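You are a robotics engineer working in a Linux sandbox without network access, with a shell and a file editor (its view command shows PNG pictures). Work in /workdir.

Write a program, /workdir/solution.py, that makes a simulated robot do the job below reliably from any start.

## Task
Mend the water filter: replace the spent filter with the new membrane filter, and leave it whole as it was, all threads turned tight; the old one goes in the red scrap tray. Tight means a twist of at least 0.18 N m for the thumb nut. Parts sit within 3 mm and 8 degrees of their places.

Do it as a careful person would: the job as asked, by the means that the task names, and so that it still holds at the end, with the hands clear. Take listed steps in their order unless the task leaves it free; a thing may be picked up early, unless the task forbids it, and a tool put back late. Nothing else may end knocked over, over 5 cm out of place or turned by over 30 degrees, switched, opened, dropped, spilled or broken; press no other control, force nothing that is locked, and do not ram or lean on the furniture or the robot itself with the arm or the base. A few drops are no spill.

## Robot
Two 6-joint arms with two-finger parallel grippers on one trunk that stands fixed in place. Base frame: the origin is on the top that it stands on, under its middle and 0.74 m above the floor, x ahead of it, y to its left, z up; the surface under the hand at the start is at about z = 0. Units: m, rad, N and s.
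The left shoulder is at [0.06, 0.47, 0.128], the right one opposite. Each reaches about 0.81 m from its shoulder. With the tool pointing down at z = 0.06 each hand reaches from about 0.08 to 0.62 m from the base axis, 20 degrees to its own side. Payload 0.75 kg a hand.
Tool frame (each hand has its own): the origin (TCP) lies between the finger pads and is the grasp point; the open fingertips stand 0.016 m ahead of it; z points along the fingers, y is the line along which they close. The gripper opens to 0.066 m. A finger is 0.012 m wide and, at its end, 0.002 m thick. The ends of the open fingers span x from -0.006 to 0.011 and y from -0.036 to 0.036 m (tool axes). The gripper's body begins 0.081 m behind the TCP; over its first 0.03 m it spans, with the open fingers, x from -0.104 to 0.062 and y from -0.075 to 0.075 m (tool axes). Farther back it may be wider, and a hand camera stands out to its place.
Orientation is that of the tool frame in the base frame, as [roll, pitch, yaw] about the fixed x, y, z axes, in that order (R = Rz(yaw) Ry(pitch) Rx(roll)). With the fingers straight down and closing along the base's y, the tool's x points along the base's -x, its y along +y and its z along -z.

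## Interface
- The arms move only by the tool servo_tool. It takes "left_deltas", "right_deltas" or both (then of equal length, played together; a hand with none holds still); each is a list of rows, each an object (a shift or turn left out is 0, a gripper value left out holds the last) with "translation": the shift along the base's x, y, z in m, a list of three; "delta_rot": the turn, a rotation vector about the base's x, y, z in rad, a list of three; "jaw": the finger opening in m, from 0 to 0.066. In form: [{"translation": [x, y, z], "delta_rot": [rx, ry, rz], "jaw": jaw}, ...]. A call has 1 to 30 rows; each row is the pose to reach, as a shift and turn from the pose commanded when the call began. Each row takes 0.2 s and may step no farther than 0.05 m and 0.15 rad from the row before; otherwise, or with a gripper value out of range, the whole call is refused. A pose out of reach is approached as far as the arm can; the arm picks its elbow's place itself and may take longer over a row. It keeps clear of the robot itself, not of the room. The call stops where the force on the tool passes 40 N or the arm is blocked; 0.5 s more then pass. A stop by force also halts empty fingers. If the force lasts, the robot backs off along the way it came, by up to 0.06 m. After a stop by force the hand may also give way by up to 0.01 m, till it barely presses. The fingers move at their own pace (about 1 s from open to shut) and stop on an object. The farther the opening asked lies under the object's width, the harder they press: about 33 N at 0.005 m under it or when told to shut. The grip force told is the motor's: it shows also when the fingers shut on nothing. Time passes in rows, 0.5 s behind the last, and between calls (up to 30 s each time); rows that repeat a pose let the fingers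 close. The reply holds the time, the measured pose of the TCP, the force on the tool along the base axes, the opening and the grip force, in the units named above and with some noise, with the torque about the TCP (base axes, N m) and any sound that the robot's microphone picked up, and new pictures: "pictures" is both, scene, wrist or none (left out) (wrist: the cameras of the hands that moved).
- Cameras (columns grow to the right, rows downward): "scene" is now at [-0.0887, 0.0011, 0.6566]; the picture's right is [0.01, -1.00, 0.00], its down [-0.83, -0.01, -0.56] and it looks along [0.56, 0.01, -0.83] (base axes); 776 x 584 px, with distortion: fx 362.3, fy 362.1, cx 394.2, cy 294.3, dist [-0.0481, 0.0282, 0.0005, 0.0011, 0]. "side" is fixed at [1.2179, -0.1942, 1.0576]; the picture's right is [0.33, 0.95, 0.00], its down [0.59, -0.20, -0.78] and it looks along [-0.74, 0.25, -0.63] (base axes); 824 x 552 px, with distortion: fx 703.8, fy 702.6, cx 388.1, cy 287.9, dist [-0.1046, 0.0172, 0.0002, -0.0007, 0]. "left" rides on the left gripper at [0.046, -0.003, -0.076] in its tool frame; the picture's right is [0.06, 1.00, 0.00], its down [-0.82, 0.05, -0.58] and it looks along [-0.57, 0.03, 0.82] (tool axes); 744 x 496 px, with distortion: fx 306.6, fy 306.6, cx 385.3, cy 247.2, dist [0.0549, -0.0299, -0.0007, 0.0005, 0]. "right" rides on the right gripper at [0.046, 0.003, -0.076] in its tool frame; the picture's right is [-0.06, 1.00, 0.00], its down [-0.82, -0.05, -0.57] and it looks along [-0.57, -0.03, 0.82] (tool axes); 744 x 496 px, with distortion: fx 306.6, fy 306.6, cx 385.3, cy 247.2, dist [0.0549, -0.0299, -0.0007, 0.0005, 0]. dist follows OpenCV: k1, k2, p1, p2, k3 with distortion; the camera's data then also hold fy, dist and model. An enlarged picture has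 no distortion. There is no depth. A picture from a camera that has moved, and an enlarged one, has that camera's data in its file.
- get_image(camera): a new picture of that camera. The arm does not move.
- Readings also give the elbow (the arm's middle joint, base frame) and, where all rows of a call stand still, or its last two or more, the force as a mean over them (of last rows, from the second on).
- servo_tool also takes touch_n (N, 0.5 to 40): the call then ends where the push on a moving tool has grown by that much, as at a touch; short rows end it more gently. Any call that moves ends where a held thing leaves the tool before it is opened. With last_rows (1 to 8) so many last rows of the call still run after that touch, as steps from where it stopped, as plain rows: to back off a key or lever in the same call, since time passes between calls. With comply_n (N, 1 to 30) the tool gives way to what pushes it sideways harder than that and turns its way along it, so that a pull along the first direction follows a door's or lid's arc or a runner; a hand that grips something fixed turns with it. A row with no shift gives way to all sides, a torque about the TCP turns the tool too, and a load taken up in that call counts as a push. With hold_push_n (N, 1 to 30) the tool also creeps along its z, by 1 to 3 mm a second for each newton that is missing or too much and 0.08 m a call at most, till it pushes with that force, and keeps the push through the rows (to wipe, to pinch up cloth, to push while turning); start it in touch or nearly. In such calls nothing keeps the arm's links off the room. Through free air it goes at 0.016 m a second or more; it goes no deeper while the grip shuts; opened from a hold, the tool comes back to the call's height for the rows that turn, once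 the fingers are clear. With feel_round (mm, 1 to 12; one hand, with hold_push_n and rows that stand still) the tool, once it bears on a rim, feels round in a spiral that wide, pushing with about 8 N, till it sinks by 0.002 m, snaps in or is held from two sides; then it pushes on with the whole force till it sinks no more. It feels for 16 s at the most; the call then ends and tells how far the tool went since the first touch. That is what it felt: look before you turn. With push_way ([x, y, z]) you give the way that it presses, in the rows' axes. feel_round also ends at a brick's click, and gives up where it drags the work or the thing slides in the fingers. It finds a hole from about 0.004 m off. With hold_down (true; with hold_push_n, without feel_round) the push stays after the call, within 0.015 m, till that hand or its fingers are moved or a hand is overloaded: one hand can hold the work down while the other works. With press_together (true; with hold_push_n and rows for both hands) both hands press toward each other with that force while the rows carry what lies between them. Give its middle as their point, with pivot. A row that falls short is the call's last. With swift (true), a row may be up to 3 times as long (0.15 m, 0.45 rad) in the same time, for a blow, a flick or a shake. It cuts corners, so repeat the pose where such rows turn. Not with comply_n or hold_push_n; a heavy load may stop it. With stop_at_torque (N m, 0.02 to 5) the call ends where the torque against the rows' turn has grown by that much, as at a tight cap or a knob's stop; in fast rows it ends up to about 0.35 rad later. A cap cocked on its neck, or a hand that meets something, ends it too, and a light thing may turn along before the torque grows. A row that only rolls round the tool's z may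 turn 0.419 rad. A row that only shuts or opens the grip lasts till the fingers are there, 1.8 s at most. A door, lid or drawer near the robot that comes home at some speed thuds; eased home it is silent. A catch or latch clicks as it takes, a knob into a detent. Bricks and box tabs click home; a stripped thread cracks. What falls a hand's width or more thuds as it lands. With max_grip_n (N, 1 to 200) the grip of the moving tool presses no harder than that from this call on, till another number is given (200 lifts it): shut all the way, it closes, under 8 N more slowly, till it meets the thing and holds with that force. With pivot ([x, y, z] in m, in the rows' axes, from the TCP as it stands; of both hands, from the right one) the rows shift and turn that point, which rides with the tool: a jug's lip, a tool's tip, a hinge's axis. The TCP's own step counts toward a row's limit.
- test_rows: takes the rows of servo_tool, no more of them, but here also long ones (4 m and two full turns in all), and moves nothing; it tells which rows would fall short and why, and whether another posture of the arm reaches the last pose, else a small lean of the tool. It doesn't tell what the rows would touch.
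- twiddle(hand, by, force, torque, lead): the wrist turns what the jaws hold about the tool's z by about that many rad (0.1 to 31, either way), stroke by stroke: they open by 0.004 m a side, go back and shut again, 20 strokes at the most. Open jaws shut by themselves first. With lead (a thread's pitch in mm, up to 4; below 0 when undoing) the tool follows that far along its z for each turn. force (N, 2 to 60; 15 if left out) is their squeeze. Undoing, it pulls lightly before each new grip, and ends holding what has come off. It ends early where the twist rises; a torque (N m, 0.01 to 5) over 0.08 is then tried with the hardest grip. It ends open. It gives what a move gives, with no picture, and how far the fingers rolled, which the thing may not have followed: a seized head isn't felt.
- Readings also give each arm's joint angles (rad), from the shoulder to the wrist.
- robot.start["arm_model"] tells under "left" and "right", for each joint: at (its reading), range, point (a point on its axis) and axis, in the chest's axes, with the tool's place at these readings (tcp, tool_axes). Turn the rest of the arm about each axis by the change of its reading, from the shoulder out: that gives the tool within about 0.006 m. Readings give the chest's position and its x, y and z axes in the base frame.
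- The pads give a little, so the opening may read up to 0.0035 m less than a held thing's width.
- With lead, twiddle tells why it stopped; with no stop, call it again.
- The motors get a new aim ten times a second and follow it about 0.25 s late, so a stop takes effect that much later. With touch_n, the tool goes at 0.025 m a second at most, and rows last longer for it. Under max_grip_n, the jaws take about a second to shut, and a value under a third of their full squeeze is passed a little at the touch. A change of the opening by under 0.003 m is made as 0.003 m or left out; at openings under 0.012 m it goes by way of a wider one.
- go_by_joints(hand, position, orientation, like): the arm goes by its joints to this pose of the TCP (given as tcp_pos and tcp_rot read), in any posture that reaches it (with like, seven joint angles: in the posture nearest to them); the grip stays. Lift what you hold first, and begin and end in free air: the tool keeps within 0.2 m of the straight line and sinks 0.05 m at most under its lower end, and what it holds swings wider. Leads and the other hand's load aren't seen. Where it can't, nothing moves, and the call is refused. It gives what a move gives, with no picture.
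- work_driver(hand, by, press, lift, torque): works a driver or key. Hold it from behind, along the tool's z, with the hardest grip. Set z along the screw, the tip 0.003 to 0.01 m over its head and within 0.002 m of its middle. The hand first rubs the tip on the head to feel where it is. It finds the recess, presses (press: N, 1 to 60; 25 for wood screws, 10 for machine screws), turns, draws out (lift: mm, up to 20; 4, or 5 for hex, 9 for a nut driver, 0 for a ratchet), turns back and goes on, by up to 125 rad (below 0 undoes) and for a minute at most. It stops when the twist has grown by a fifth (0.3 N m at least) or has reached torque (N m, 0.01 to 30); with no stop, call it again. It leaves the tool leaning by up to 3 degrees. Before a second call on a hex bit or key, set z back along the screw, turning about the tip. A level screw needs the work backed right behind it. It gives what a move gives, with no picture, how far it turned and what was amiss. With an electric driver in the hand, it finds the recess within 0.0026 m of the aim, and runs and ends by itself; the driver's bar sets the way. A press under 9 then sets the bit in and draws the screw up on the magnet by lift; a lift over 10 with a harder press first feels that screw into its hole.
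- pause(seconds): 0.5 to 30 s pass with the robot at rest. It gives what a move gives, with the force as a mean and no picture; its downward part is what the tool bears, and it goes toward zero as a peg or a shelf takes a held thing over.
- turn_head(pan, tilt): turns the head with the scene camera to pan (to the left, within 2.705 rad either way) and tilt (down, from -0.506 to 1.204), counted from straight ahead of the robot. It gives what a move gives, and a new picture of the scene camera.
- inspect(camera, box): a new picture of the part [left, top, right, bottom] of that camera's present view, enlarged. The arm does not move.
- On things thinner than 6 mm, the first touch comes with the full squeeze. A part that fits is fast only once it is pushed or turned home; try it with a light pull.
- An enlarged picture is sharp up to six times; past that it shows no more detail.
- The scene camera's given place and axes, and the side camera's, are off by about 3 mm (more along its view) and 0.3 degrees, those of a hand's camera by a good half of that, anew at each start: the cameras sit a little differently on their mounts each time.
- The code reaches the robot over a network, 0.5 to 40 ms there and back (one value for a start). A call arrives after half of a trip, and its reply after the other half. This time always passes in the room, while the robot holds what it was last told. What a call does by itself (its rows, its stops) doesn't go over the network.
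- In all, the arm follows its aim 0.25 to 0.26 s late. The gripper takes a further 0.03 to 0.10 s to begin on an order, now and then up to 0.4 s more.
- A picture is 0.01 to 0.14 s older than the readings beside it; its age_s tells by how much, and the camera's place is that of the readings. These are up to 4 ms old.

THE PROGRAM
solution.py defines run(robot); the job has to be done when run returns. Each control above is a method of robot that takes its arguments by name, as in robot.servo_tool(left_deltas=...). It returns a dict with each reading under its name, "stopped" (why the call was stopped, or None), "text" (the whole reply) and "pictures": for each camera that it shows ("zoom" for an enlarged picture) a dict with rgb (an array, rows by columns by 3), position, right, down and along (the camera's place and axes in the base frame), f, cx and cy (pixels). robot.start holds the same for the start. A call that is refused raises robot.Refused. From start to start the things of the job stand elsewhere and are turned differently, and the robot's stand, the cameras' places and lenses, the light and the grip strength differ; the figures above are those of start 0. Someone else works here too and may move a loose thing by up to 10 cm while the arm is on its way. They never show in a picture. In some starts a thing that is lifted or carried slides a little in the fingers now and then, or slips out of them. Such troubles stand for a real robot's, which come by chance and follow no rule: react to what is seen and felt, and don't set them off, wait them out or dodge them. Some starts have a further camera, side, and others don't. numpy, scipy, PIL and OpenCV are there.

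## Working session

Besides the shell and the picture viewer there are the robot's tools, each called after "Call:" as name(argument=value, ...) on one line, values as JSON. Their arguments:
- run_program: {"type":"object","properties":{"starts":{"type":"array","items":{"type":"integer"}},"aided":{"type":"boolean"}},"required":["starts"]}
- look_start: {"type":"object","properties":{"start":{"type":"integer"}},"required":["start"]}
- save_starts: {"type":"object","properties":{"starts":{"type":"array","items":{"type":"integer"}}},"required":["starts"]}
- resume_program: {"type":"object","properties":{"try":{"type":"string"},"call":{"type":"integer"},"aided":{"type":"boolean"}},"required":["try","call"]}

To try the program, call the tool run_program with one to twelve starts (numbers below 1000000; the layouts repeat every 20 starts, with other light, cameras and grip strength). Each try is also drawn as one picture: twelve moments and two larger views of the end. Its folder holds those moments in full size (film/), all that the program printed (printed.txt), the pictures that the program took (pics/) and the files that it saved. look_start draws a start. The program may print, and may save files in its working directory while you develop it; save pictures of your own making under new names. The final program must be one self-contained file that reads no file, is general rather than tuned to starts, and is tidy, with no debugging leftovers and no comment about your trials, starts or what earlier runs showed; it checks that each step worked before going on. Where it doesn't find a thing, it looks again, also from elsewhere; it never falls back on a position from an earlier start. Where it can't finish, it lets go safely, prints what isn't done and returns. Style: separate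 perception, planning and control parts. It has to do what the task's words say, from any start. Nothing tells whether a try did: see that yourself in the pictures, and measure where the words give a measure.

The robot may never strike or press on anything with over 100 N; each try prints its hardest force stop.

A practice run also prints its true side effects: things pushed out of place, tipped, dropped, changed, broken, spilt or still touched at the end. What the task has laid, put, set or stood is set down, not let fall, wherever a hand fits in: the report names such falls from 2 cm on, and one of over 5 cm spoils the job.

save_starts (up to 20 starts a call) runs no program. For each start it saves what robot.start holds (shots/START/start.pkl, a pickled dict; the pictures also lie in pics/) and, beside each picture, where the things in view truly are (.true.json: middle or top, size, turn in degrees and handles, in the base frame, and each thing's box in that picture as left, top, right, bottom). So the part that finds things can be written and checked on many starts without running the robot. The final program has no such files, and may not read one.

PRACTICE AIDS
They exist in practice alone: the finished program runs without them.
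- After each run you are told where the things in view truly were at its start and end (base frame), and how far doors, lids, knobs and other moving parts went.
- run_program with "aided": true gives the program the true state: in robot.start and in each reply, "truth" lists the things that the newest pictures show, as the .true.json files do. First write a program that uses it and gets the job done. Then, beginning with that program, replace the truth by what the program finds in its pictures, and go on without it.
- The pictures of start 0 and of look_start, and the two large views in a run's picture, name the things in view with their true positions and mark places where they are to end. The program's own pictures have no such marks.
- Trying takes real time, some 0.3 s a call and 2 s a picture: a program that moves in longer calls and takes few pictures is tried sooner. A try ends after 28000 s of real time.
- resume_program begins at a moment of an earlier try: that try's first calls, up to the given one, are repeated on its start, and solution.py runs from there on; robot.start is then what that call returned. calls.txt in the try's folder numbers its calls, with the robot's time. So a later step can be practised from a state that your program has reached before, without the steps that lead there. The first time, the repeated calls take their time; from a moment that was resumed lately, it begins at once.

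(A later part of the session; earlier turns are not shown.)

```bash
cd /workdir && cat src/h_job.py
```

```text
# ======================================================================================
# The job. Each step can be begun again from wherever a trouble has left it
# ======================================================================================

# Forces in newtons, twists in newton metres
UNDO_PULL, THREAD_PUSH = (3, 5), 2.5
LINK_PUSH = (4, 6, 8, 10, 12, 14, 17, 20, 24)
BEARING_TWIST, ENOUGH_TWIST, AMPLE_TWIST = 0.12, 0.24, 0.32
# How far a nut climbs in one stroke of the wrist
STROKE_RISE = THREAD_LEAD * ROLL_RANGE / np.pi
# Pans and tilts from which the head looks again
HEAD_TURNS = ((0.2, 0.9), (-0.2, 1.1), (0.0, 1.0))
ATTEMPTS = 6


class Job:
    def __init__(self, robot):
        self.scene = Scene()
        self.head = Camera(robot, "scene")
        self.hands = {side: Hand(robot, side, self.scene) for side in SIDES}
        self.bar_room = []

    def steps(self):
        return [("look the kit over", self.prepare, ()),
                ("pull the right pipe link off", self.pull_link, ("right",)),
                ("pull the left pipe link off", self.pull_link, ("left",)),
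                ("unscrew the left thumb nut", self.unscrew_nut, ("left",)),
                ("unscrew the right thumb nut", self.unscrew_nut, ("right",)),
                ("lift the clamp bar off", self.lift_bar, ()),
                ("put the spent filter in the scrap tray", self.scrap_filter, ()),
                ("put the new filter in", self.fit_filter, ()),
                ("turn its label to the front", self.align_label, ()),
                ("put the clamp bar back", self.fit_bar, ()),
                ("put the right thumb nut on", self.fit_nut, ("right",)),
                ("screw the right thumb nut tight", self.screw_nut, ("right",)),
                ("put the left thumb nut on", self.fit_nut, ("left",)),
                ("screw the left thumb nut tight", self.screw_nut, ("left",)),
                ("push the left pipe link on", self.fit_link, ("left",)),
                ("push the right pipe link on", self.fit_link, ("right",)),
                ("clear the hands", self.clear_hands, ())]

    def perform(self, text, step, arguments):
        """Does a step, with a fresh look at everything after each trouble. Tells whether it worked."""
        for attempt in range(ATTEMPTS):
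            try:
                if attempt:
                    self.recover(empty_handed=attempt % 2 == 0)
                step(*arguments)
                return True
            except Trouble as trouble:
                print(f"While trying to {text}: {trouble}.")
        return False

    # ---- Keeping track of things ----

    def close_up(self, part):
        """An enlarged picture from the head of all round a part's last place, down to the table."""
        view, points = self.head.picture(), apply(part.place, part.points)
        self.scene.register(view)
        low, high = (points.min(0) - 0.12) * (1, 1, 0), points.max(0) + (0.12, 0.12, 0)
        pixels = view.pixels_of(grid(*np.c_[low, high]))
        first = np.clip(pixels.min(0), 0, view.size - 100)
        box = np.r_[first, np.clip(pixels.max(0), first + 100, view.size)].astype(int).tolist()
        enlarged = self.head.enlarged(box)
        enlarged.place = view.place
        return enlarged

    def sight_rack(self, hand, height, *parts):
        """Has a hand look along the rack from its own end, from this much higher than it needs to be."""
        rack, sign = self.scene.rack.place, hand.arm.sign
        point = apply(rack, (0, sign * (STUD_Y + 0.07), STUD_TOP + height))
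        return hand.look_at(point, [yaw_of(rack) - sign * np.pi / 2], *parts)

    def overviews(self):
        """Pictures of the whole table from the head: as it stands, and then turned to other angles."""
        yield self.head.picture()
        for pan, tilt in HEAD_TURNS:
            yield self.head.turned(pan, tilt)

    def survey(self):
        """Finds the rack from the head, and gives that picture."""
        for view in self.overviews():
            if self.scene.survey(view):
                return view
        raise Trouble("the rack is not seen")

    def prepare(self):
        scene, view = self.scene, self.head.picture()
        if not scene.survey(view):
            for hand in self.hands.values():
                hand.arm.move(hand.home, TRAVEL_SPEED)
            view = self.survey()
        for part, y in ((scene.tray, -RING_Y), (scene.fresh, RING_Y)):
            part.place = scene.board.place @ pose((0, y, MAT_TOP))
        scene.find(view, scene.tray)
        for hand in self.hands.values():
            hand.calibrate()
            hand.arm.anchor()
        for hand in self.hands.values():
            seen = self.sight_rack(hand, 0.05)
            hand.rest()
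            hand.look()
            if not seen:
                raise Trouble(f"the {hand.side} hand does not see the rack")
        self.search(scene.tray)
        self.search(scene.fresh)
        planner = self.hands["right"].planner
        grip = planner.grip(scene.bar, [scene.bar.place], np.pi / 2)
        if grip is None:
            raise Trouble("the clamp bar is out of reach")
        self.bar_room = [scene.bar.stand_in(planner.parking(scene.bar, grip))]

    def recover(self, empty_handed):
        """Gets the hands free and finds everything anew; what they hold may be put down, to be taken afresh."""
        scene = self.scene
        for hand in self.hands.values():
            hand.back_off()
        self.clear_hands()
        self.survey()
        for part in scene.parts:
            if part.state == LOST:
                self.search(part)
        for hand in self.hands.values():
            if hand.held and empty_handed:
                self.park(hand)

    def views(self, part):
        """Pictures of a part's last place from the head and from the hands, and then of the whole table."""
        point = part.centre
        yield self.close_up(part)
        for hand in self.hands_near(point):
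            for heading in (0, -hand.arm.sign * np.pi / 2, hand.arm.sign * np.pi / 2):
                try:
                    self.use(hand.side).look_at(np.r_[point[:2], max(point[2], 0.16)], [heading])
                except Trouble:
                    continue
                yield hand.view
        self.clear_hands()
        for view in self.overviews():
            self.scene.register(view)
            yield view

    def search(self, part):
        """Finds a part that has gone from its place."""
        for view in self.views(part):
            if self.scene.find(view, part):
                if part is self.scene.fresh:
                    self.scene.label_votes[:] = 0
                    self.scene.read_label(view)
                return
        raise Trouble(f"the {part.name} is nowhere to be seen")

    # ---- Handling parts ----

    def use(self, side):
        """The hand of this side, with the other one out of its way."""
        self.hands["left" if side == "right" else "right"].rest()
        return self.hands[side]

    def hands_near(self, point):
        return sorted(self.hands.values(), key=lambda hand: -hand.arm.sign * point[1])

    def clear_hands(self):
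        for hand in self.hands.values():
            hand.rest()

    def fetch(self, hand, part, heading, *places):
        """Has the hand take a part and lift it clear, with a grip that also serves at these places."""
        if hand.held is not part:
            grip = lambda: hand.planner.grip(part, [part.place, *places], heading)
            for _ in range(ATTEMPTS):
                if part.state != LOOSE or (part.stands and grip() is not None):
                    break
                self.move_aside(part)
            self.use(hand.side).take(part, grip())

    def move_aside(self, part):
        """Takes a part that is awkwardly placed with any hand and grip, and stands it where it is handy."""
        for hand in self.hands_near(part.centre):
            grip = hand.planner.grip(part, [part.place], hand.planner.outward_heading(part.centre), awkward=True)
            if grip is not None and hand.held is None:
                self.use(hand.side).take(part, grip)
                return self.park(hand)
        if part is not self.scene.bar:
            raise Trouble(f"neither hand has a grip on the {part.name}")
        self.drag_bar()

    def drag_bar(self):
        """Drags the bar out of a place where there is no room to grip it."""
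        bar, hands = self.scene.bar, self.hands_near(self.scene.bar.centre)
        shift = next(hands[0].planner.slides(bar), None)
        for hand in hands * (shift is not None):
            hook = hand.planner.hook(bar, shift)
            if hook is not None:
                self.use(hand.side).drag(bar, hook, shift)
                hand.rest()
                return self.search(bar)
        raise Trouble("the clamp bar can be neither gripped nor dragged")

    def park(self, hand):
        scene, part = self.scene, hand.held
        taken = [scene.spent.stand_in(scene.tray.place)] + self.bar_room * (part is not scene.bar)
        place = hand.planner.parking(part, inverse(hand.hold), taken)
        hand.set_down(lambda: place)

    def insert(self, hand, part, place, heading, forces, look):
        """Takes a part to its seat, place(), which look() helps to find, and presses it home."""
        if part.state == FITTED:
            hand.surround(part, hand.planner.grip(part, [part.place], heading))
            hand.close_on(part)
        else:
            if hand.held is part and hand.swung:
                self.park(hand)
            self.fetch(hand, part, heading, place())
            hand.feel_in(place, look)
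        hand.push_home(place(), forces)

    def release(self, hand, height):
        """Lets go of a part in its seat, and sees that it sits there."""
        part = hand.held
        hand.leave(height, FITTED)
        hand.confirm(part)

    # ---- The thumb nuts ----

    def on_stud(self, side, height):
        height = np.clip(height, NUT_Z, THREAD_Z)
        return upright((*self.scene.studs[side].place[:2, 3], height), yaw_of(self.scene.nuts[side].place))

    def over_stud(self, side, height):
        """The tool's pose on the stud's axis, with the pads at a nut that is this high; the roll stays."""
        place = (*self.scene.studs[side].place[:2, 3], height + self.scene.nuts[side].grasp.height)
        return pose(place, pointing_down(heading_of(self.hands[side].arm.pose))) @ pose(-EZ * PAD[2])

    def reach_nut(self, side):
        hand, nut = self.hands[side], self.scene.nuts[side]
        hand.surround(nut, pose(EZ * nut.grasp.height, pointing_down(-yaw_of(nut.place))) @ pose(-EZ * PAD[2]))

    def regrip_nut(self, side, winding):
        """Turns the open fingers round the nut to where a stroke begins, centres them and shuts them."""
        hand, nut = self.hands[side], self.scene.nuts[side]
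        goal = lambda: self.over_stud(side, max(nut.place[2, 3], NUT_Z))
        hand.arm.settle(goal(), EZ * PAD[2], tolerance(3.0, 2.0, 3.0, 20))
        hand.arm.wind(winding, dwell=2)
        hand.steer(goal, EZ * PAD[2], tolerance(1.0, 1.5, 1.5, 20), lambda: hand.look(nut))
        hand.close_on(nut)

    def unscrew_nut(self, side):
        """A pull makes the rack light on the mat, where it would creep; so it is saved for the thread's end."""
        hand, nut = self.use(side), self.scene.nuts[side]
        if nut.state == FITTED:
            self.reach_nut(side)
            for stroke in range(1, 17):
                self.regrip_nut(side, ROLL_RANGE)
                height = hand.height() + STROKE_RISE
                hand.arm.wind(-ROLL_RANGE)
                at_end = max(height, NUT_Z + stroke * STROKE_RISE) > THREAD_Z
                if at_end and hand.press(height + 0.006, UNDO_PULL):
                    break
                hand.let_go(FITTED)
                nut.place = self.on_stud(side, height)
            else:
                raise Trouble(f"the {nut.name} does not come off")
            hand.arm.move(self.over_stud(side, STUD_TOP + 0.025))
            hand.look()
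        if hand.held:
            self.park(hand)

    def fit_nut(self, side):
        hand, nut = self.use(side), self.scene.nuts[side]
        if nut.state != FITTED:
            self.insert(hand, nut, lambda: self.on_stud(side, THREAD_Z), 0.0, TOUCH, hand.look)
            self.release(hand, THREAD_Z)

    def run_down(self, hand):
        """Turns the held nut clockwise, bit by bit, till the wrist's range ends or the nut bears on
        something. Tells whether it does."""
        arm = hand.arm
        push = THREAD_PUSH if hand.height() > THREAD_Z - THREAD_LEAD else 1.0
        steps = 5 if hand.height() > NUT_Z + 2 * THREAD_LEAD else 20
        for winding in np.linspace(-ROLL_RANGE, ROLL_RANGE, steps + 1)[1:]:
            arm.wind(winding, -push * EZ, dwell=1)
            hand.check()
            if arm.twist() > BEARING_TWIST:
                return True
        return False

    def tighten(self, hand):
        """Twists the held nut harder and harder, till the twist is ample. Tells the greatest twist that
        it bore for two steps running."""
        arm, twist, borne = hand.arm, 0.0, 0.0
        for winding in arm.winding + np.arange(1, 17) * 0.03:
            arm.wind(winding, dwell=2)
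            hand.check()
            twist, borne = arm.twist(), max(borne, min(twist, arm.twist()))
            if borne > AMPLE_TWIST:
                break
        return borne

    def screw_nut(self, side):
        hand, nut = self.use(side), self.scene.nuts[side]
        self.reach_nut(side)
        bears = False
        for _ in range(16):
            self.regrip_nut(side, -ROLL_RANGE)
            before = hand.height()
            twist = self.tighten(hand) if bears else 0.0
            bears = twist > BEARING_TWIST or self.run_down(hand)
            turns = (hand.arm.winding + ROLL_RANGE) / (2 * np.pi)
            hand.let_go(FITTED)
            nut.place = self.on_stud(side, before - THREAD_LEAD * turns)
            if twist > ENOUGH_TWIST:
                break
        else:
            raise Trouble(f"the {nut.name} does not get tight")
        hand.retreat()
        hand.look(nut)
        hand.confirm(nut)
        if nut.place[2, 3] > NUT_Z + 0.002:
            raise Trouble(f"the {nut.name} is jammed above the bar")
        print(f"The {nut.name} is tight: {twist:.2f} N m.")

    # ---- The links, the bar and the filters ----

    def pull_link(self, side):
        hand, link = self.use(side), self.scene.links[side]
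        if link.state != LOOSE:
            self.fetch(hand, link, -hand.arm.sign * np.pi / 2)
            self.park(hand)

    def lift_bar(self):
        hand, bar = self.use("right"), self.scene.bar
        if bar.state != LOOSE:
            self.fetch(hand, bar, np.pi / 2)
            self.park(hand)

    def scrap_filter(self):
        hand, spent, tray = self.use("left"), self.scene.spent, self.scene.tray
        if spent.state != LOOSE or not self.scene.in_tray(spent):
            self.fetch(hand, spent, -np.pi / 3)
            yaw = yaw_of(hand.where())
            hand.set_down(lambda: upright(tray.place[:3, 3] + EZ * TRAY_FLOOR, yaw), tray)
            hand.confirm(spent)

    def study_label(self, hand, aside):
        """Looks at an edge of the new filter's label from close by and from this far aside of the label's middle.
        Tells whether that shows which way it faces."""
        fresh = self.scene.fresh
        for edges in ((1, -1), (-1, 1)):
            hand.look_at(apply(fresh.place, EZ * FILTER_HEIGHT), yaw_of(fresh.place) + np.array(edges) * aside, fresh)
            hand.confirm(fresh)
            if self.scene.read_label(hand.view) < 3 * DEG:
                return True
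        return False

    def fit_filter(self):
        hand, fresh = self.use("right"), self.scene.fresh
        if fresh.state == LOOSE:
            if not fresh.stands:
                self.move_aside(fresh)
            self.study_label(self.use("right"), LABEL_HALF_ANGLE)
        self.insert(hand, fresh, lambda: self.scene.seat_of(fresh), 0.0, NUDGE, hand.look)
        self.release(hand, FOOT_Z)

    def align_label(self):
        """The filter may have turned in the fingers on its way; if so, it is turned in its seat."""
        scene, hand, fresh = self.scene, self.use("right"), self.scene.fresh
        for _ in range(3):
            if fresh.state != FITTED:
                self.fit_filter()
            scene.label_votes[:] = 0
            seat = scene.seat_of(fresh)
            if not self.study_label(hand, 55 * DEG) or abs(wrapped(yaw_of(fresh.place) - yaw_of(seat))) < 3.5 * DEG:
                return
            hand.surround(fresh, hand.planner.grip(fresh, [fresh.place, seat], 0.0))
            hand.close_on(fresh)
            hand.bring(upright(hand.where()[:3, 3], yaw_of(seat)), free=False)
            self.release(hand, FOOT_Z)

    def watch_bar(self):
        """The bar hides the rack from the hand that holds it, so the other hand sights it against the stud."""
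        holder, watcher, bar = self.hands["right"], self.hands["left"], self.scene.bar
        holder.look()
        seen = self.sight_rack(watcher, 0, bar)
        if seen and watcher.sees(bar):
            holder.hold = inverse(holder.arm.pose) @ bar.place
        return seen

    def fit_bar(self):
        hand, studs = self.use("right"), self.scene.studs
        place = lambda: across(studs["left"].place[:3, 3], studs["right"].place[:3, 3], BAR_Z)
        self.insert(hand, self.scene.bar, place, np.pi / 2, NUDGE, self.watch_bar)
        self.release(hand, BAR_Z)

    def fit_link(self, side):
        hand, link, filters = self.use(side), self.scene.links[side], self.scene.in_slots()
        pair = filters[:2] if side == "left" else filters[2:]
        place = lambda: across(*(apply(part.place, EZ * FILTER_HEIGHT) for part in pair), LINK_Z)
        if link.state != FITTED or not hand.snapped:
            self.insert(hand, link, place, -hand.arm.sign * np.pi / 2, LINK_PUSH, lambda: hand.look(*pair))
            if not hand.snapped and hand.press(hand.height() + 0.004, PULL[:1]):
                raise Trouble(f"the {link.name} is not fast")
            self.release(hand, LINK_Z)

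    def give_up(self):
        """Puts down what the hands hold, and draws them back."""
        for hand in self.hands.values():
            for action in (hand.back_off, lambda: hand.held and self.park(hand), hand.rest):
                try:
                    action()
                except Trouble as trouble:
                    print(f"While letting go: {trouble}.")
```

```bash
cd /workdir && cat src/g_hand.py
```

```text
# ======================================================================================
# Control: a hand that sees. It looks, takes, carries, lines up, inserts and lets go
# ======================================================================================

def tolerance(aside, height, tilt, spin):
    return np.array([aside * MM, aside * MM, height * MM, tilt * DEG, tilt * DEG, spin * DEG])


ROUGH, FINE = tolerance(2.0, 2.5, 1.5, 2.0), tolerance(0.8, 1.3, 1.0, 1.0)
GAP = 0.004
# Forces that are tried one after the other, in newtons
TOUCH, NUDGE, PULL = (3, 4.5), (3, 5, 8), (3, 5, 8, 12, 16)


class Hand:
    def __init__(self, robot, side, scene):
        self.side, self.scene = side, scene
        self.arm = Arm(robot, side, scene.arms)
        self.planner = Planner(scene, self.arm)
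        self.camera = Camera(robot, side)
        self.mount = self.told_mount = inverse(self.arm.told(self.arm.joints)) @ self.camera.first_place
        self.held, self.hold, self.first_hold = None, None, None
        self.view, self.fingers, self.outlines = None, None, []
        self.home = pose((0.24, 0.37 * self.arm.sign, 0.30), pointing_down(0))

    def calibrate(self):
        """Finds how the camera sits on the hand from its picture of the open fingers."""
        view = self.camera.picture()
        fingers = Body("fingers", finger_solids(self.arm.width, traced=True))
        for reach in (40, 20, 60):
            view.place = self.told_mount
            freedom = Freedom([view], view.place, [2 * MM, 2 * MM, 3 * MM] + [0.2 * DEG] * 3)
            sweep(view, [fingers], freedom, reach)
            if agreement(fit([(view, [fingers])], [freedom], (8, 4, 2)), [fingers])[0] > 0.8:
                self.mount = view.place
                break
        self.locate(view)

    def look(self, *parts):
        """Takes a picture, and corrects the hand's place, the held part's and these parts' by it.
        Tells whether the surroundings were seen as expected."""
        return self.locate(self.camera.picture(), parts)

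    def locate(self, view, parts=()):
        scene, chain = self.scene, self.arm.chain
        self.view, self.fingers = view, Body("fingers", finger_solids(self.arm.width))
        self.ride(self.arm.pose)
        bodies = scene.bodies() + scene.screens(self.arm) + [self.fingers]
        free = lambda: [self.freedom_of(part, part in parts) for part in scene.parts
                        if part.state == LOOSE or part is self.held or part in parts or part is scene.bar]
        riders = [self.fingers] + [self.held] * (self.held is not None)
        found = Sighting(scene, view, bodies, riders, chain.doubt(self.arm.joints), free).search()
        if found:
            if found.surprising:
                chain.distrust()
            chain.learn(self.arm.joints, self.fingers.place, found.cover)
            self.outlines, scene.rack_doubt = found.outlines, 0.5 * MM
        else:
            wanted = [self.freedom_of(part, True) for part in scene.parts if part is self.held or part in parts]
            self.outlines = fit([(view, bodies)], wanted, (24, 12, 6, 3)) if wanted else []
        self.update_hold(bodies)
        return found is not None

    def update_hold(self, bodies):
        """Notes where the held part was seen; if it was not, searches for how far it has slid and swung."""
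        part = self.held
        if part and not self.sees(part):
            pads, expected = self.fingers.place @ pose(PAD), self.fingers.place @ self.hold
            best = (0.5, expected)
            for swing in sorted(np.arange(-48, 50, 8) * DEG, key=abs):
                part.place = pads @ pose(rotation=turn(EY * swing)) @ inverse(pads) @ expected
                sweep(self.view, bodies, Freedom([part], pads, [2 * MM, 0, 6 * MM, 0, 4 * DEG, 0]), 40, [part])
                outlines = fit([(self.view, bodies)], [self.freedom_of(part, True)], (6, 3), [part])
                share, count = agreement(outlines, [part])
                if count >= 25 and share - 0.1 * (swing != 0) > best[0]:
                    best = (share, part.place)
                if best[0] > 0.7:
                    break
            part.place = best[1]
        self.hold = part and inverse(self.fingers.place) @ part.place

    def ride(self, tool):
        """Puts all that moves with the hand where it is at this pose of the tool."""
        self.fingers.place, self.view.place = tool, tool @ self.mount
        if self.held:
            self.held.place = tool @ self.hold

    def freedom_of(self, part, wanted):
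        if part is self.held:
            tool = self.fingers.place
            return Freedom([part], tool @ pose(PAD), [1.0 * MM, 0.5 * MM, 1.0 * MM, 1 * DEG, 2 * DEG, 1 * DEG])
        if part.state == HELD:
            return Freedom([part], part.place, [1.5 * MM, 0.3 * MM, 0.3 * MM, 0.1 * DEG, 0.3 * DEG, 0.3 * DEG])
        if part.state == LOOSE:
            doubt = 4 * MM if wanted else 0.5 * MM
            return level_freedom([part], part.centre, doubt, 0 if part.round and part.stands else 12 * doubt)
        if part in self.scene.in_slots():
            return Freedom([part], part.place, [0.5 * MM, 0.5 * MM, 0, 0.2 * DEG, 0.2 * DEG, 0])
        climb = 0.5 * MM * wanted
        return Freedom([part], part.place, [0.5 * MM, 0.5 * MM, climb, 0, 0, 0 if part.round else 0.2 * DEG])

    def sees(self, part):
        share, count = agreement(self.outlines, [part])
        return share > 0.35 and count >= 12

    def confirm(self, part):
        """Makes sure that the last picture, or else a new one, shows a part in its place."""
        if not self.sees(part):
            self.look(part)
        if not self.sees(part):
            part.state = LOST
            raise Trouble(f"the {part.name} is not seen in its place")

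    def where(self):
        """The place of the held part."""
        self.held.place = self.arm.pose @ self.hold
        return self.held.place

    def height(self):
        return self.where()[2, 3]

    def load(self, jaw=None):
        return self.planner.load(max(self.arm.width, jaw or 0), self.held, self.hold)

    def go(self, goal, jaw=None):
        """Travels to a pose of the tool, clear of everything."""
        self.arm.follow(self.planner.route(goal, self.load(jaw)), jaw)
        self.check()

    def rest(self):
        if norm((self.home - self.arm.pose)[:3, 3]) > 0.03:
            self.go(self.home)

    def look_at(self, point, headings, *parts):
        viewpoint = self.planner.viewpoint(point, headings, self.load())
        if norm(difference(viewpoint, self.arm.pose) * np.repeat([1, 0.1], 3)) > 0.012:
            self.go(viewpoint)
        return self.look(*parts)

    @property
    def snapped(self):
        """Whether the part that the hand last lifted has since been heard to snap home."""
        return "snap" in self.arm.heard

    @property
    def holds(self):
        """Whether the fingers' opening suits the held part."""
        return abs(self.arm.width - self.held.grasp.width + 0.003) < 0.006

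    @property
    def swung(self):
        """Whether the held part has turned so far in the fingers that it had better be taken afresh."""
        return norm(difference(self.hold, self.first_hold)[3:]) > 6 * DEG

    def check(self):
        """Makes sure that the held part is still between the fingers."""
        part = self.held
        if part and not self.holds:
            self.let_go(LOST)
            raise Trouble(f"the {part.name} is not in the fingers")

    def steer(self, goal, point, within, look):
        """Looks and corrects till a point of the tool is where goal() has it; goal() uses the last look()."""
        for _ in range(4):
            look()
            miss = np.abs(self.arm.miss(goal(), point, within)[0]).max()
            if miss > 8:
                self.arm.move(goal())
            else:
                self.arm.settle(goal(), point, within)
                self.check()
                if miss < 5:
                    return

    def surround(self, part, grip, shut=False):
        """Brings the open fingers down on both sides of a part, or the shut ones down on it."""
        if grip is None:
            raise Trouble(f"the {self.side} hand has no grip on the {part.name}")
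        goal = lambda height: drawn_back(part.place @ grip, height)
        above = 0.011 + np.max((apply(part.place, part.points) - apply(goal(0), PAD)) @ (goal(1) - goal(0))[:3, 3])
        self.go(goal(max(HOVER, above)), 0 if shut else part.grasp.width + FINGER_ROOM)
        self.look(part)
        self.confirm(part)
        self.arm.move(goal(above), 0.08)
        self.steer(lambda: goal(above), PAD, ROUGH, lambda: self.look(part))
        self.confirm(part)
        self.arm.move(goal(0))
        self.arm.settle(goal(0), PAD, FINE)
        if (self.arm.pose - goal(0))[2, 3] > 0.003:
            raise Trouble(f"the fingers do not get down round the {part.name}")

    def close_on(self, part):
        self.arm.grip(0)
        self.arm.lag.new_load()
        hold = inverse(self.arm.pose) @ part.place
        self.held, self.hold = part, shifted(hold, -EY * apply(hold, EZ * part.grasp.height)[1])
        self.first_hold, part.state = self.hold, HELD
        self.check()

    def take(self, part, grip):
        self.surround(part, grip)
        self.close_on(part)
        self.draw_out()

    def drag(self, bar, hook, shift):
        """Slides the bar, with the shut fingertips pressed lightly into one of its holes; they have play there."""
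        self.surround(bar, hook, shut=True)
        hooked = raised(bar.place @ hook, -0.008)
        self.arm.move(hooked, 0.02, free=False)
        bar.place, bar.state = shifted(bar.place, shift), LOST
        self.arm.move(shifted(hooked, shift + 0.008 * unit(shift)), 0.03, free=False)
        self.retreat()

    def let_go(self, state):
        """Opens the fingers, and notes in what state that leaves the part."""
        part = self.held
        self.where()
        self.arm.grip(part.grasp.width + FINGER_ROOM)
        self.arm.lag.new_load()
        self.held, self.hold, part.state = None, None, state

    def retreat(self):
        goal = self.planner.way_out(self.held is not None)
        if goal is not None:
            self.arm.move(goal, 0.08)

    def carry(self, place):
        self.go(place @ inverse(self.hold))

    def bring(self, place, speed=0.05, free=True):
        """Moves the held part straight to a place."""
        self.arm.move(place @ inverse(self.hold), speed, free=free)
        self.check()

    def line_up(self, place, within, look):
        """Brings the held part to where place() has it."""
        self.steer(lambda: place() @ inverse(self.hold), self.hold[:3, 3], within, look)

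    def press(self, level, forces, stall=0.2 * MM):
        """Pushes or pulls the held part towards a height, with the next force each time that it moves by
        less than 'stall' for each newton. Tells whether it got there or snapped home."""
        way = np.sign(level - self.height())
        for force in forces:
            for _ in range(10):
                before = self.height()
                self.arm.push(way * force * EZ)
                self.check()
                moved = way * (self.height() - before)
                if way * (self.held.level(way) - level) > 0 or (way < 0 and self.snapped):
                    return True
                if moved < stall * force:
                    break
        return False

    def draw_out(self):
        """Lifts the held part straight out of its seat, or off the top that it stands on."""
        part, start = self.held, self.where()
        self.scene.rack_doubt = 2 * MM
        stages = 3 if self.scene.engaged(part) else 1
        for rise in np.linspace(0, lift_of(part), stages + 1)[1:]:
            self.bring(raised(start, rise), 0.03 if stages > 1 else 0.05, free=False)
            level = start[2, 3] + rise - 0.006
            if self.height() < level and not self.press(level, PULL):
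                raise Trouble(f"the {part.name} is stuck")
        self.arm.heard = ""
        self.look()

    def set_down(self, place, *parts):
        """Sets the held part on a flat top, at place(), lets go, and sees where it stands."""
        self.carry(raised(place(), HOVER))
        self.look(*parts)
        for other in parts:
            self.confirm(other)
        self.bring(raised(place(), GAP))
        self.line_up(lambda: raised(place(), GAP), ROUGH, self.look)
        self.press(place()[2, 3] - 0.008, TOUCH)
        self.leave(place()[2, 3], LOOSE)

    def leave(self, height, state):
        """Lets go of a part that stands at this height, draws back and looks at it."""
        part = self.held
        self.let_go(state)
        part.place = upright((*part.place[:2, 3], height), yaw_of(part.place))
        self.retreat()
        self.look(part)

    def feel_in(self, place, look):
        """Lines the held part up over its seat, place(), and dabs it down till it begins to enter."""
        part, entry = self.held, self.held.entry
        over = lambda gap: raised(place(), entry.height + gap - place()[2, 3])
        spin = entry.play / 2 / entry.span / DEG if entry.span else 1.5
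        within = tolerance(entry.play / 2 / MM, 1.5, 0.5 if part is self.scene.bar else 0.8, spin)
        groping = Groping(entry)
        self.carry(over(0.025))
        if not look() and not look():
            raise Trouble("the rack is not seen in its place")
        for attempt in range(14):
            step = groping.next_step()
            goal = lambda: self.arm.before_push(nudged(over(0), step), GAP)
            self.bring(goal(), free=attempt == 0)
            self.line_up(goal, within, look)
            self.scene.rack_doubt = 1 * MM
            sank = self.press(entry.height - 0.004, TOUCH, stall=0.05 * MM)
            tried = difference(self.where(), place())
            if sank:
                self.look()
                if self.scene.engaged(part):
                    return
            if self.swung:
                raise Trouble(f"the {part.name} has swung in the fingers")
            groping.missed(tried)
        raise Trouble(f"the {part.name} does not go in")

    def push_home(self, place, forces):
        """Lowers a part that has begun to enter to the height of its seat, and presses it on."""
        home = place[2, 3]
        seat = upright((*self.where()[:2, 3], home), yaw_of(self.where()))
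        while self.height() > home + 0.006 and not self.snapped:
            level = self.height() - 0.004
            self.bring(raised(seat, max(level - home - 0.005, 0.002)), free=False)
            if self.height() > level and not self.press(level, NUDGE):
                break
        self.press(home - 0.004, forces)
        self.look()
        if self.height() > home + 0.002:
            part = self.held
            self.draw_out()
            raise Trouble(f"the {part.name} does not go home")

    def back_off(self):
        """Gets free after a trouble: leaves a part that is in its seat there, and rises into free air."""
        if self.held:
            self.arm.grip(0)
            self.where()
            if not self.holds or self.scene.engaged(self.held):
                self.let_go(FITTED if self.holds else LOST)
        if self.arm.pose[2, 3] < self.home[2, 3] - HOVER:
            self.retreat()
        self.arm.lag = Lag()
        if not self.arm.anchored:
            self.arm.anchor()
```

```bash
cd /workdir && cat src/e_arm.py; cat dry.py dry2.py
```

```text
# ======================================================================================
# Control: the soft arms. Their readings are corrected by what the hand cameras show
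# ======================================================================================

JOINTS = [0, 1, 3, 4, 5, 6]
BASE, SHOULDER, ELBOW, FOREARM, WRIST, ROLL = range(6)
STIFFNESS = np.array([45.0, 125.0, 225.0, 10.0, 37.0, 10.0])
# The elbow's bend: the least on any move, on the planned way, and at a planned grip
LEAST_BEND, FAIR_BEND, EASY_BEND = 0.25, 0.45, 0.65
LEAST_WRIST, ROLL_RANGE = 0.35, 2.9
WIDE_OPEN, ROW_TIME, MOST_ROWS = 0.066, 0.2, 30


class Trouble(Exception):
    """A step that did not work."""


class Chain:
    """The joints of one arm, with what is wrong in them: joint zeros, link lengths and a local rest."""

    SPREAD = np.r_[[3 * DEG] * 6, [5 * MM] * 3, [1.5 * MM] * 9, [0.7 * MM] * 3, [0.15 * DEG] * 3]
    LOCAL = slice(18, 24)

    def __init__(self, model, chest, sign):
        self.sign = sign
        self.zero = np.array(model["at"])[JOINTS]
        self.limits = np.array(model["range"])[JOINTS]
        self.points = apply(chest, np.array(model["point"])[JOINTS])
        self.axes = unit(np.array(model["axis"])[JOINTS]) @ chest[:3, :3].T
        self.tool = chest @ pose(model["tcp"], Rotation.from_matrix(np.array(model["tool_axes"]).T).as_matrix())
        self.errors = np.zeros(len(self.SPREAD))
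        self.cover = np.diag(self.SPREAD ** 2)

    def forward(self, joints, true=True):
        """The tool's pose, and how it changes with each error (the first six: with each joint)."""
        errors = self.errors if true else np.zeros_like(self.errors)
        rotation, shift = np.eye(3), errors[6:9].copy()
        points, axes, links = [], [], [rotation]
        for number, angle in enumerate(joints + errors[:6] - self.zero):
            points.append(rotation @ self.points[number] + shift)
            axes.append(rotation @ self.axes[number])
            rotation = rotation @ turn(self.axes[number] * angle)
            shift = points[-1] - rotation @ self.points[number]
            if number in (1, 2, 5):
                shift = shift + rotation @ errors[6 + 3 * len(links):9 + 3 * len(links)]
                links.append(rotation)
        tool = pose(shift, rotation) @ self.tool
        axes = np.array(axes)
        slopes = np.hstack([np.vstack([np.cross(axes, tool[:3, 3] - points).T, axes.T]),
                            np.vstack([np.hstack(links), np.zeros((3, 12))]), np.eye(6)])
        return nudged(tool, errors[self.LOCAL]), slopes

    def solve(self, goal, joints):
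        """The joint angles near the given ones that put the tool at the goal, or None."""
        for _ in range(25):
            tool, slopes = self.forward(joints)
            miss, slopes = difference(goal, tool), slopes[:, :6]
            if norm(miss) < 2e-6:
                return joints
            step = np.linalg.solve(slopes.T @ slopes + 1e-6 * np.eye(6), slopes.T @ miss)
            joints = joints + step * min(1.0, 0.35 / np.abs(step).max())
        return None

    def posture(self, goal, near=None, bend=LEAST_BEND):
        """Comfortable joint angles for a goal, or None."""
        if near is None:
            azimuth = np.arctan2(*(goal[:3, 3] - self.points[BASE])[1::-1])
            near = np.array([-self.sign * azimuth, 0.3, 1.1, 0, 1.5, self.sign * wrapped(heading_of(goal) - azimuth)])
        joints = self.solve(goal, near)
        if joints is None or joints[ELBOW] < bend or joints[WRIST] < LEAST_WRIST:
            return None
        return joints if self.in_range(joints, 0.05) else None

    def in_range(self, joints, margin=0.0):
        return bool(np.all((joints >= self.limits[:, 0] + margin) & (joints <= self.limits[:, 1] - margin)))

    def line(self, start, joints, goal, count):
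        """Poses and joint angles along a straight line, eased in and out; None if out of reach."""
        last = self.posture(goal, joints if norm(difference(goal, start)[3:]) < 0.5 else None)
        last = self.posture(goal) if last is None else last
        if last is None:
            return None
        spin = self.sign * (last[ROLL] - joints[ROLL] - last[BASE] + joints[BASE])
        spin += wrapped(yaw_of(goal[:3, :3] @ start[:3, :3].T) - spin)
        tip = turn_vector(turn(-EZ * spin) @ goal[:3, :3] @ start[:3, :3].T)
        path = []
        for share in np.sin(np.linspace(0, np.pi / 2, count + 1)[1:]) ** 2:
            tool = pose(start[:3, 3] + share * (goal - start)[:3, 3],
                        turn(EZ * spin * share) @ turn(tip * share) @ start[:3, :3])
            found = self.solve(tool, path[-1][1] if path else joints)
            if found is None or not self.in_range(found):
                return None
            path.append((tool, found))
        return path

    def travel(self, joints_moved):
        """The local rest is forgotten as the arm leaves the place where it was seen."""
        keep = np.ones(len(self.errors))
        keep[self.LOCAL] = np.exp(-0.03 - 1.5 * norm(joints_moved[:5]) - 0.4 * abs(joints_moved[5]))
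        self.errors = self.errors * keep
        self.cover = self.cover * np.outer(keep, keep) + np.diag((1 - keep ** 2) * self.SPREAD ** 2)

    def doubt(self, joints):
        """How far the tool may be from where it is believed, as a covariance."""
        slopes = self.forward(joints)[1]
        return slopes @ self.cover @ slopes.T

    def distrust(self):
        """What has been learnt may be wrong."""
        self.cover = self.cover + np.diag((0.25 * self.SPREAD) ** 2)

    def learn(self, joints, seen, cover):
        """Takes in that, all told, the tool is at this pose, with this covariance."""
        doubt = self.doubt(joints)
        gain = self.cover @ self.forward(joints)[1].T @ np.linalg.inv(doubt)
        for _ in range(4):
            self.errors = self.errors + gain @ difference(seen, self.forward(joints)[0])
        self.cover = self.cover + gain @ (cover - doubt) @ gain.T
        self.cover = (self.cover + self.cover.T) / 2


class Lag:
    """How far the joints stay behind their aims: by a sag under load, and by friction against their way."""

    SAG = np.array([0, 0.049, 0.018, 0, 0, 0])
    FRICTION = np.array([2.5, 18.5, 5.5, 1.5, 3.3, 3.0]) * 1e-3
    SCATTER = np.array([1.5, 2.0, 3.0, 2.2, 2.3, 2.4]) * 1e-3
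    DRIFT = np.array([0.1, 1.0, 0.5, 0.5, 0.5, 0.2]) * 1e-3

    def __init__(self):
        self.bias, self.friction = np.zeros(6), self.FRICTION.copy()
        self.cover = np.array([np.diag([4 * drift, 0.25 * friction]) ** 2
                               for drift, friction in zip(self.DRIFT, self.FRICTION)])

    @staticmethod
    def loaded(slopes):
        """The shoulder's friction grows with its lever."""
        return np.r_[1, 0.11 + abs(slopes[2, SHOULDER]) / 0.47, 1, 1, 1, 1]

    def expected(self, slopes, way):
        return self.SAG * slopes[2, :6] + self.bias + self.friction * self.loaded(slopes) * way

    def new_load(self):
        self.cover[:, 0, 0] += (5 * self.DRIFT) ** 2

    def learn(self, slopes, way, surprise):
        """Takes in by how much the joints that moved stayed further behind than expected."""
        for joint in np.flatnonzero((way != 0) & (np.abs(surprise) < 0.03)):
            cover = self.cover[joint] + np.diag([self.DRIFT[joint], 0.03 * self.FRICTION[joint]]) ** 2
            row = np.array([1, (way * self.loaded(slopes))[joint]])
            gain = cover @ row / (row @ cover @ row + self.SCATTER[joint] ** 2)
            self.bias[joint] += gain[0] * surprise[joint]
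            self.friction[joint] = max(self.friction[joint] + gain[1] * surprise[joint], 0)
            self.cover[joint] = cover - np.outer(gain, row @ cover)


class Arm:
    """Moves one hand. Poses are true ones; the joints' lag and wanted forces are fed forward."""

    def __init__(self, robot, side, arms):
        self.robot, self.side, self.arms = robot, side, arms
        arms.append(self)
        self.sign = 1 if side == "left" else -1
        chest = pose(robot.start["chest position"], np.array(robot.start["chest axes"]).T)
        self.chain = Chain(robot.start["arm_model"][side], chest, self.sign)
        self.lag = Lag()
        self.heard = ""
        self.joints = np.array(robot.start[f"{side}_joint angles"])[JOINTS]
        self.read(robot.start)
        self.aim, self.anchored = self.joints.copy(), False

    @property
    def pose(self):
        return self.chain.forward(self.joints)[0]

    def told(self, joints):
        return self.chain.forward(joints, true=False)[0]

    def read(self, reply):
        value = lambda name: np.array(reply[f"{self.side}_{name}"], float)
        told = pose(value("tcp_pos"), Rotation.from_euler("xyz", value("tcp_rot")).as_matrix())
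        joints = self.blend(told, value("joint angles")[JOINTS])
        self.chain.travel(joints - self.joints)
        self.joints = joints
        self.torque = value("torque")
        self.width = float(value("grip_width"))
        self.heard += str(reply.get("heard") or "")

    def call(self, tool, aim, **arguments):
        """Runs a tool that leaves the motors at this aim. A stop on the way changes the aims of all arms."""
        try:
            reply = tool(**arguments)
        except self.robot.Refused as refusal:
            raise Trouble(f"a move of the {self.side} arm was refused: {refusal}") from refusal
        self.read(reply)
        self.aim = aim
        if reply.get("stopped"):
            for arm in self.arms:
                arm.aim, arm.anchored = arm.aim_for(arm.joints), False
            raise Trouble(f"the {self.side} arm was {reply['stopped']}")

    def blend(self, told, joints):
        """The joint angles that suit both the told pose and the coarser told angles."""
        tool, slopes = self.chain.forward(joints, true=False)
        weights = np.r_[1, 1, 1, 0.15, 0.15, 0.15]
        slopes = slopes[:, :6] * weights[:, None]
        miss = difference(told, tool) * weights
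        return joints + np.linalg.solve(slopes.T @ slopes + 0.05 ** 2 * np.eye(6), slopes.T @ miss)

    def aim_for(self, joints, way=0.0):
        return joints + self.lag.expected(self.chain.forward(joints)[1], way)

    def anchor(self):
        """Gives the motors a known aim, from which all later rows count. The hand must be in free air."""
        aim = self.aim_for(self.joints)
        told = self.told(aim)
        self.call(self.robot.go_by_joints, aim, hand=self.side, position=told[:3, 3].tolist(),
                  orientation=Rotation.from_matrix(told[:3, :3]).as_euler("xyz").tolist(),
                  like=np.insert(aim, 2, 0).tolist())
        self.anchored = True

    def play(self, aims, jaw=None):
        """Sends joint aims to the motors as rows of tool poses, in steps that the rows allow."""
        steps = []
        for last, aim in zip([self.aim] + aims, aims):
            step = difference(self.told(aim), self.told(last))
            if np.abs(aim - last)[:ROLL].max() < 1e-9:
                count = abs(aim - last)[ROLL] / 0.41
            else:
                count = max(norm(step[:3]) / 0.045, norm(step[3:]) / 0.135, abs(aim - last)[ROLL] / 0.2)
            count = max(int(np.ceil(count)), 1)
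            steps += [last + (aim - last) * (k + 1) / count for k in range(count)]
        for batch in np.array_split(steps, -(-len(steps) // MOST_ROWS)):
            base = self.told(self.aim)
            rows = [difference(self.told(aim), base) for aim in batch]
            rows = [{"translation": row[:3].tolist(), "delta_rot": row[3:].tolist()} for row in rows]
            if jaw is not None:
                rows[0]["jaw"] = float(np.clip(jaw, 0, WIDE_OPEN))
            self.call(self.robot.servo_tool, batch[-1], **{f"{self.side}_deltas": rows})

    def follow(self, path, jaw=None, free=True, insist=0.0):
        """Runs through joint angles; each aim leads by the friction of the joints that move.
        A joint that has not yielded to its present lead keeps up to 'insist' more of it."""
        aims, reached, way = [], self.joints, np.zeros(6)
        for joints in path:
            moving = np.abs(joints - reached) > 6e-4
            way = np.where(moving, np.sign(joints - reached), way)
            reached = np.where(moving, joints, reached)
            more = np.clip(way * (self.aim - self.aim_for(self.joints, way)), 0, insist) if insist else 0
            aims.append(self.aim_for(reached, way) + way * more)
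        before = self.joints
        self.play(aims + aims[-1:], jaw)
        if free and self.anchored:
            slopes = self.chain.forward(self.joints)[1]
            surprise = self.aim - self.joints - self.lag.expected(slopes, way)
            self.lag.learn(slopes, way * (np.abs(self.joints - before) > 2e-3), surprise)

    def path_to(self, goal, speed, start=None):
        """Poses and joint angles, one for each row, along a straight line from (pose, joints) to the goal."""
        tool, joints = start or (self.pose, self.joints)
        last = self.chain.posture(goal)
        swing = max(norm(difference(goal, tool)[3:]), 0 if last is None else abs(last - joints)[ROLL])
        count = int(np.ceil(max(norm((goal - tool)[:3, 3]) / (speed * ROW_TIME), swing / 0.1, 1)))
        return self.chain.line(tool, joints, goal, count + (count > 1))

    def move(self, goal, speed=0.05, free=True):
        path = self.path_to(goal, speed)
        if path is None:
            raise Trouble(f"the {self.side} hand cannot reach {goal[:3, 3].round(3)}")
        self.follow([joints for _, joints in path], free=free)

    def miss(self, goal, point, tolerance):
        """How far a point of the tool and its axes are from the goal, in tolerances, and the slopes of that."""
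        tool, slopes = self.chain.forward(self.joints)
        slopes = slopes[:, :6].copy()
        slopes[:3] += np.cross(slopes[3:].T, tool[:3, :3] @ point).T
        return difference(goal @ pose(point), tool @ pose(point)) / tolerance, slopes / tolerance[:, None]

    def settle(self, goal, point, tolerance):
        """Small corrections, by as few joints as will do, till a point of the tool is where the goal has it."""
        for attempt in range(8):
            miss, slopes = self.miss(goal, point, tolerance)
            if max(norm(miss[:2]), abs(miss[2]), norm(miss[3:5]), abs(miss[5])) < 1:
                return
            choices = []
            for used in itertools.product((0, 1), repeat=6):
                columns = slopes * used
                step = np.linalg.solve(columns.T @ columns + np.eye(6) / 0.05 ** 2, columns.T @ miss)
                scatter = np.sum((columns * Lag.SCATTER) ** 2)
                choices.append((norm(miss - columns @ step) ** 2 + 0.5 * scatter + 1e3 * (not any(used)), step))
            self.follow([self.joints + min(choices, key=lambda choice: choice[0])[1]], insist=0.008 * (attempt > 0))

    def pushing(self, force):
        """The aim at which the tool pushes with this force. The shoulder drives and the other joints brace;
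        the soft forearm does not for a light force, since in free air it would swing the tool aside."""
        strain = self.chain.forward(self.joints)[1][:3, :6].T @ force / STIFFNESS
        strain[FOREARM] *= norm(force) > 3.5
        return self.aim_for(self.joints, np.eye(6)[SHOULDER] * np.sign(strain)) + strain

    def push(self, force):
        """Builds up a force. Where nothing resists, the tool moves on by about 2 mm for each newton."""
        start, aim = self.pushing(force * 1e-3), self.pushing(force)
        self.play([(start + aim) / 2, aim, aim])

    def before_push(self, place, depth):
        """From where a push of this depth, which swings the arm about its shoulder, brings a load to a place."""
        tool, slopes = self.chain.forward(self.joints)
        arc = slopes[:, SHOULDER].copy()
        arc[:3] += np.cross(arc[3:], (place - tool)[:3, 3])
        return nudged(place, arc * depth / arc[2])

    def grip(self, width):
        """Takes the strain off the joints and moves the fingers."""
        rest = self.aim_for(self.joints)
        if np.abs(rest - self.aim).max() > 2e-3:
            self.play([rest])
        self.play([self.aim], width)

    @property
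    def winding(self):
        """The angle of the last joint; it grows as the tool turns clockwise, seen from above."""
        return -self.sign * self.joints[ROLL]

    def wind(self, winding, force=np.zeros(3), dwell=0):
        """Turns the last joint alone while the tool pushes with a force, and stays there for some rows."""
        start = self.pushing(force)
        self.play([start] + [np.r_[start[:ROLL], -self.sign * winding]] * (1 + dwell))

    def twist(self):
        """The clockwise torque on what the fingers hold, by the motor's torque and by the joint's lag."""
        lag = self.sign * (self.joints - self.aim)[ROLL] * STIFFNESS[ROLL]
        return (lag + self.torque[2]) / 2 - self.lag.friction[ROLL] * STIFFNESS[ROLL]


def pointing_down(heading):
    """A tool rotation with the fingers straight down. At heading 0 the hand's camera looks ahead."""
    return turn(EZ * heading) @ np.diag([-1.0, 1.0, -1.0])


def heading_of(tool):
    return float(np.arctan2(-tool[0, 1], tool[1, 1]))

"""dry.py STEPS COUNT [seed] [layouts]: the real job logic on an ideal arm, with a part moved by someone"""
import sys,os,pickle,glob,time,collections,builtins,numpy as np
SRC=os.environ.get('SRC','src')
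exec(compile(''.join(open(f'/workdir/{SRC}/{f}.py').read() for f in 'a_geom b_kit c_vision d_scene e_arm f_plan g_hand h_job z_dev'.split()),'src','exec'))
P=builtins.print; LOG=[]
def print(*a,**k): LOG.append(' '.join(map(str,a)))
class F0:
    Refused=Exception
    def __init__(s,start): s.start=start
Camera.__init__=lambda s,r,n:setattr(s,'first_place',np.eye(4))
ST=dict(clear=1.0,drags=0,where='')
def follow(s,path,jaw=None,free=True,insist=0.0):
    if jaw is not None: s.width=jaw
    h=JOB.hands[s.side]
    if h.held: h.held.state=HELD
    c=h.planner.clearance([s.chain.forward(q)[0] for q in path[::2]+path[-1:]],[h.planner.gripper]).min()
    if c<ST['clear']: ST['clear']=c
    s.joints=s.aim=path[-1]
    if h.held: h.where()
Arm.follow=follow
def settle(s,goal,point,tol):
    q=s.chain.solve(goal,s.joints)
    if q is not None: s.joints=q
Arm.settle=settle
Arm.grip=lambda s,w:setattr(s,'width',w or s.last_width)
Arm.anchor=lambda s:None
def wind(s,w,force=None,dwell=0): s.joints=np.r_[s.joints[:ROLL],-s.sign*w]
Arm.wind=wind
_close=Hand.close_on
def close_on(h,part): h.arm.last_width=part.grasp.width-0.003; _close(h,part)
Hand.close_on=close_on
def look(h,*parts):
    if h.held: h.where()
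    h.view=None; return True
Hand.look=look; Hand.sees=lambda h,p:True
def press(h,level,forces,stall=0):
    part=h.held; S=h.scene; w=h.where()
    if level<w[2,3]:
        near=part.seat is not None and norm((w-S.seat_of(part))[:2,3])<0.01
        level=max(level,(THREAD_Z if part in S.nuts.values() else part.seat[2,3]) if near else w[2,3]-GAP)
        if near and part.grasp.pipe and level<LINK_Z+1e-4: h.arm.heard+='snap'
    settle(h.arm,raised(h.arm.pose,level-w[2,3]),0,0); h.where(); return True
Hand.press=press
Scene.read_label=lambda s,v:0.0
Job.survey=lambda j:None
def search(j,part):
    if part.state==LOST: part.state=LOOSE
Job.search=search
def dragged(place,hole,shift):
    for k in range(10):
        s=place[:3,:3].T@shift/10; a=hole[1]; d=np.hypot(a,BAR_SIZE[1]/2)
        if abs(s[0])<abs(s[1])*0.1: place=shifted(place,shift/10); continue
        place=place@pose(hole+s)@upright((0,0,0),-np.sign(a)*s[0]/d)@pose(-hole)
    return place
_drag=Hand.drag
def drag(h,bar,hook,shift):
    p0=bar.place; _drag(h,bar,hook,shift); ST['drags']+=1
    bar.place=dragged(p0,apply(hook,FINGERTIPS)*(1,1,0),shift)
    S=h.scene; g=min((b.distance(apply(raised(bar.place,MM),bar.points)).min(),b.name) for b in S.bodies([bar,S.board])+[S.ring()]+keep_outs(S))
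    if g[0]<-0.001: ST['where']+=' bumps %s %.0f'%(g[1],g[0]*1e3)
Hand.drag=drag
LAY={'A':(500,'030'),'B':(93,'020'),'C':(604,'030'),'b':(91,'020'),'a':(679,'030')}
def job_at(lay,step):
    global JOB
    number,run=LAY[lay]
    JOB=job=Job(F0(pickle.load(open(f'/workdir/ck/{number}.start','rb'))))
    restore(job,pickle.load(open(f'/workdir/ck/{number}_{run}_{step}.ck','rb'))['state'])
    for h in job.hands.values(): h.arm.joints=h.arm.chain.posture(h.home); h.arm.last_width=0.02
    return job
def part_of(S,step): return {6:S.tray,7:S.fresh,9:S.bar,10:S.nuts['right'],12:S.nuts['left'],14:S.links['left'],15:S.links['right']}[step]
def move(S,part,rng):
    p0=part.place
    while True:
        a=rng.uniform(0,2*np.pi); d=rng.uniform(.03,.1)
        part.place=upright(p0[:3,3]+d*np.array([np.cos(a),np.sin(a),0]),yaw_of(p0)+rng.uniform(-25,25)*DEG*(rng.random()<.4))
        pts=apply(part.place,part.points); m=S.mat_margin(pts); part.place[2,3]=MAT_TOP*(m.max()>0); pts=apply(part.place,part.points)
        if m.max()>0 and S.mat_margin(part.centre)<0.003: continue
        if min(b.distance(pts+EZ*.002).min() for b in S.bodies([part,S.board])+[S.ring()]+keep_outs(S))>0.005: return
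def trial(lay,step,seed):
    job=job_at(lay,step); S=job.scene; part=part_of(S,step); rng=np.random.default_rng([seed,step,ord(lay)])
    move(S,part,rng); at='%s %.0f'%(fmt((part.centre-S.rack.place[:3,3])[:2]),yaw_of(part.place)/DEG)
    LOG.clear(); ST.update(clear=1.0,drags=0,where=''); t0=time.process_time()
    ok=job.perform(*job.steps()[step])
    if ok: ok=job.perform(*job.steps()[-1])
    return ok,at,time.process_time()-t0
if __name__=='__main__':
    seed0=int(sys.argv[3]) if len(sys.argv)>3 else 0
    for step in map(int,sys.argv[1].split(',')):
        for lay in (sys.argv[4] if len(sys.argv)>4 else 'ABC'):
            tally=collections.Counter(); times=[]; low=[]
            for seed in range(seed0,seed0+int(sys.argv[2])):
                ok,at,t=trial(lay,step,seed); times.append(t); low.append(ST['clear'])
                tally['FAIL' if not ok else 'trouble' if LOG else 'dragged' if ST['drags'] else 'ok']+=1
                if LOG or ST['where'] or ST['clear']<0.004: P('   ',lay,step,seed,'ok' if ok else 'FAIL',at,'drags',ST['drags'],ST['where'],'clear %.0f'%(ST['clear']*1e3),len(LOG),sorted(set(l.split(': ',1)[-1][:60] for l in LOG))[:2],flush=True)
            P(step,lay,dict(tally),'time %.0f max %.0f'%(np.mean(times),max(times)),'least clear %.0f'%(min(low)*1e3),flush=True)
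import sys; A=sys.argv[1:]
exec(open('/workdir/dry.py').read().split("if __name__")[0])
np.set_printoptions(precision=2,suppress=True,linewidth=200)
_route=Planner.route; seen=[]
def route(pl,goal,load):
    try: return _route(pl,goal,load)
    except Trouble:
        if not seen:
            seen.append(1)
            for name,t in (('start',pl.arm.pose),('goal',goal)):
                P('  ',name,fmt(t[:3,3]),'z',t[:3,2],'head %.0f'%(heading_of(t)/DEG),'q',pl.arm.chain.posture(t),'\n      up',(pl.clearance([raised(t,z) for z in np.arange(0,0.21,0.02)],load)*1e3).round(),[int(pl.reaches(raised(t,z))) for z in np.arange(0,0.21,0.02)])
        raise
Planner.route=route
for a in A:
    lay,step,seed=a.split(','); seen.clear(); P(a); P('  ',trial(lay,int(step),int(seed)))
P(JOB.hands['left'].arm.chain.limits.T)
```

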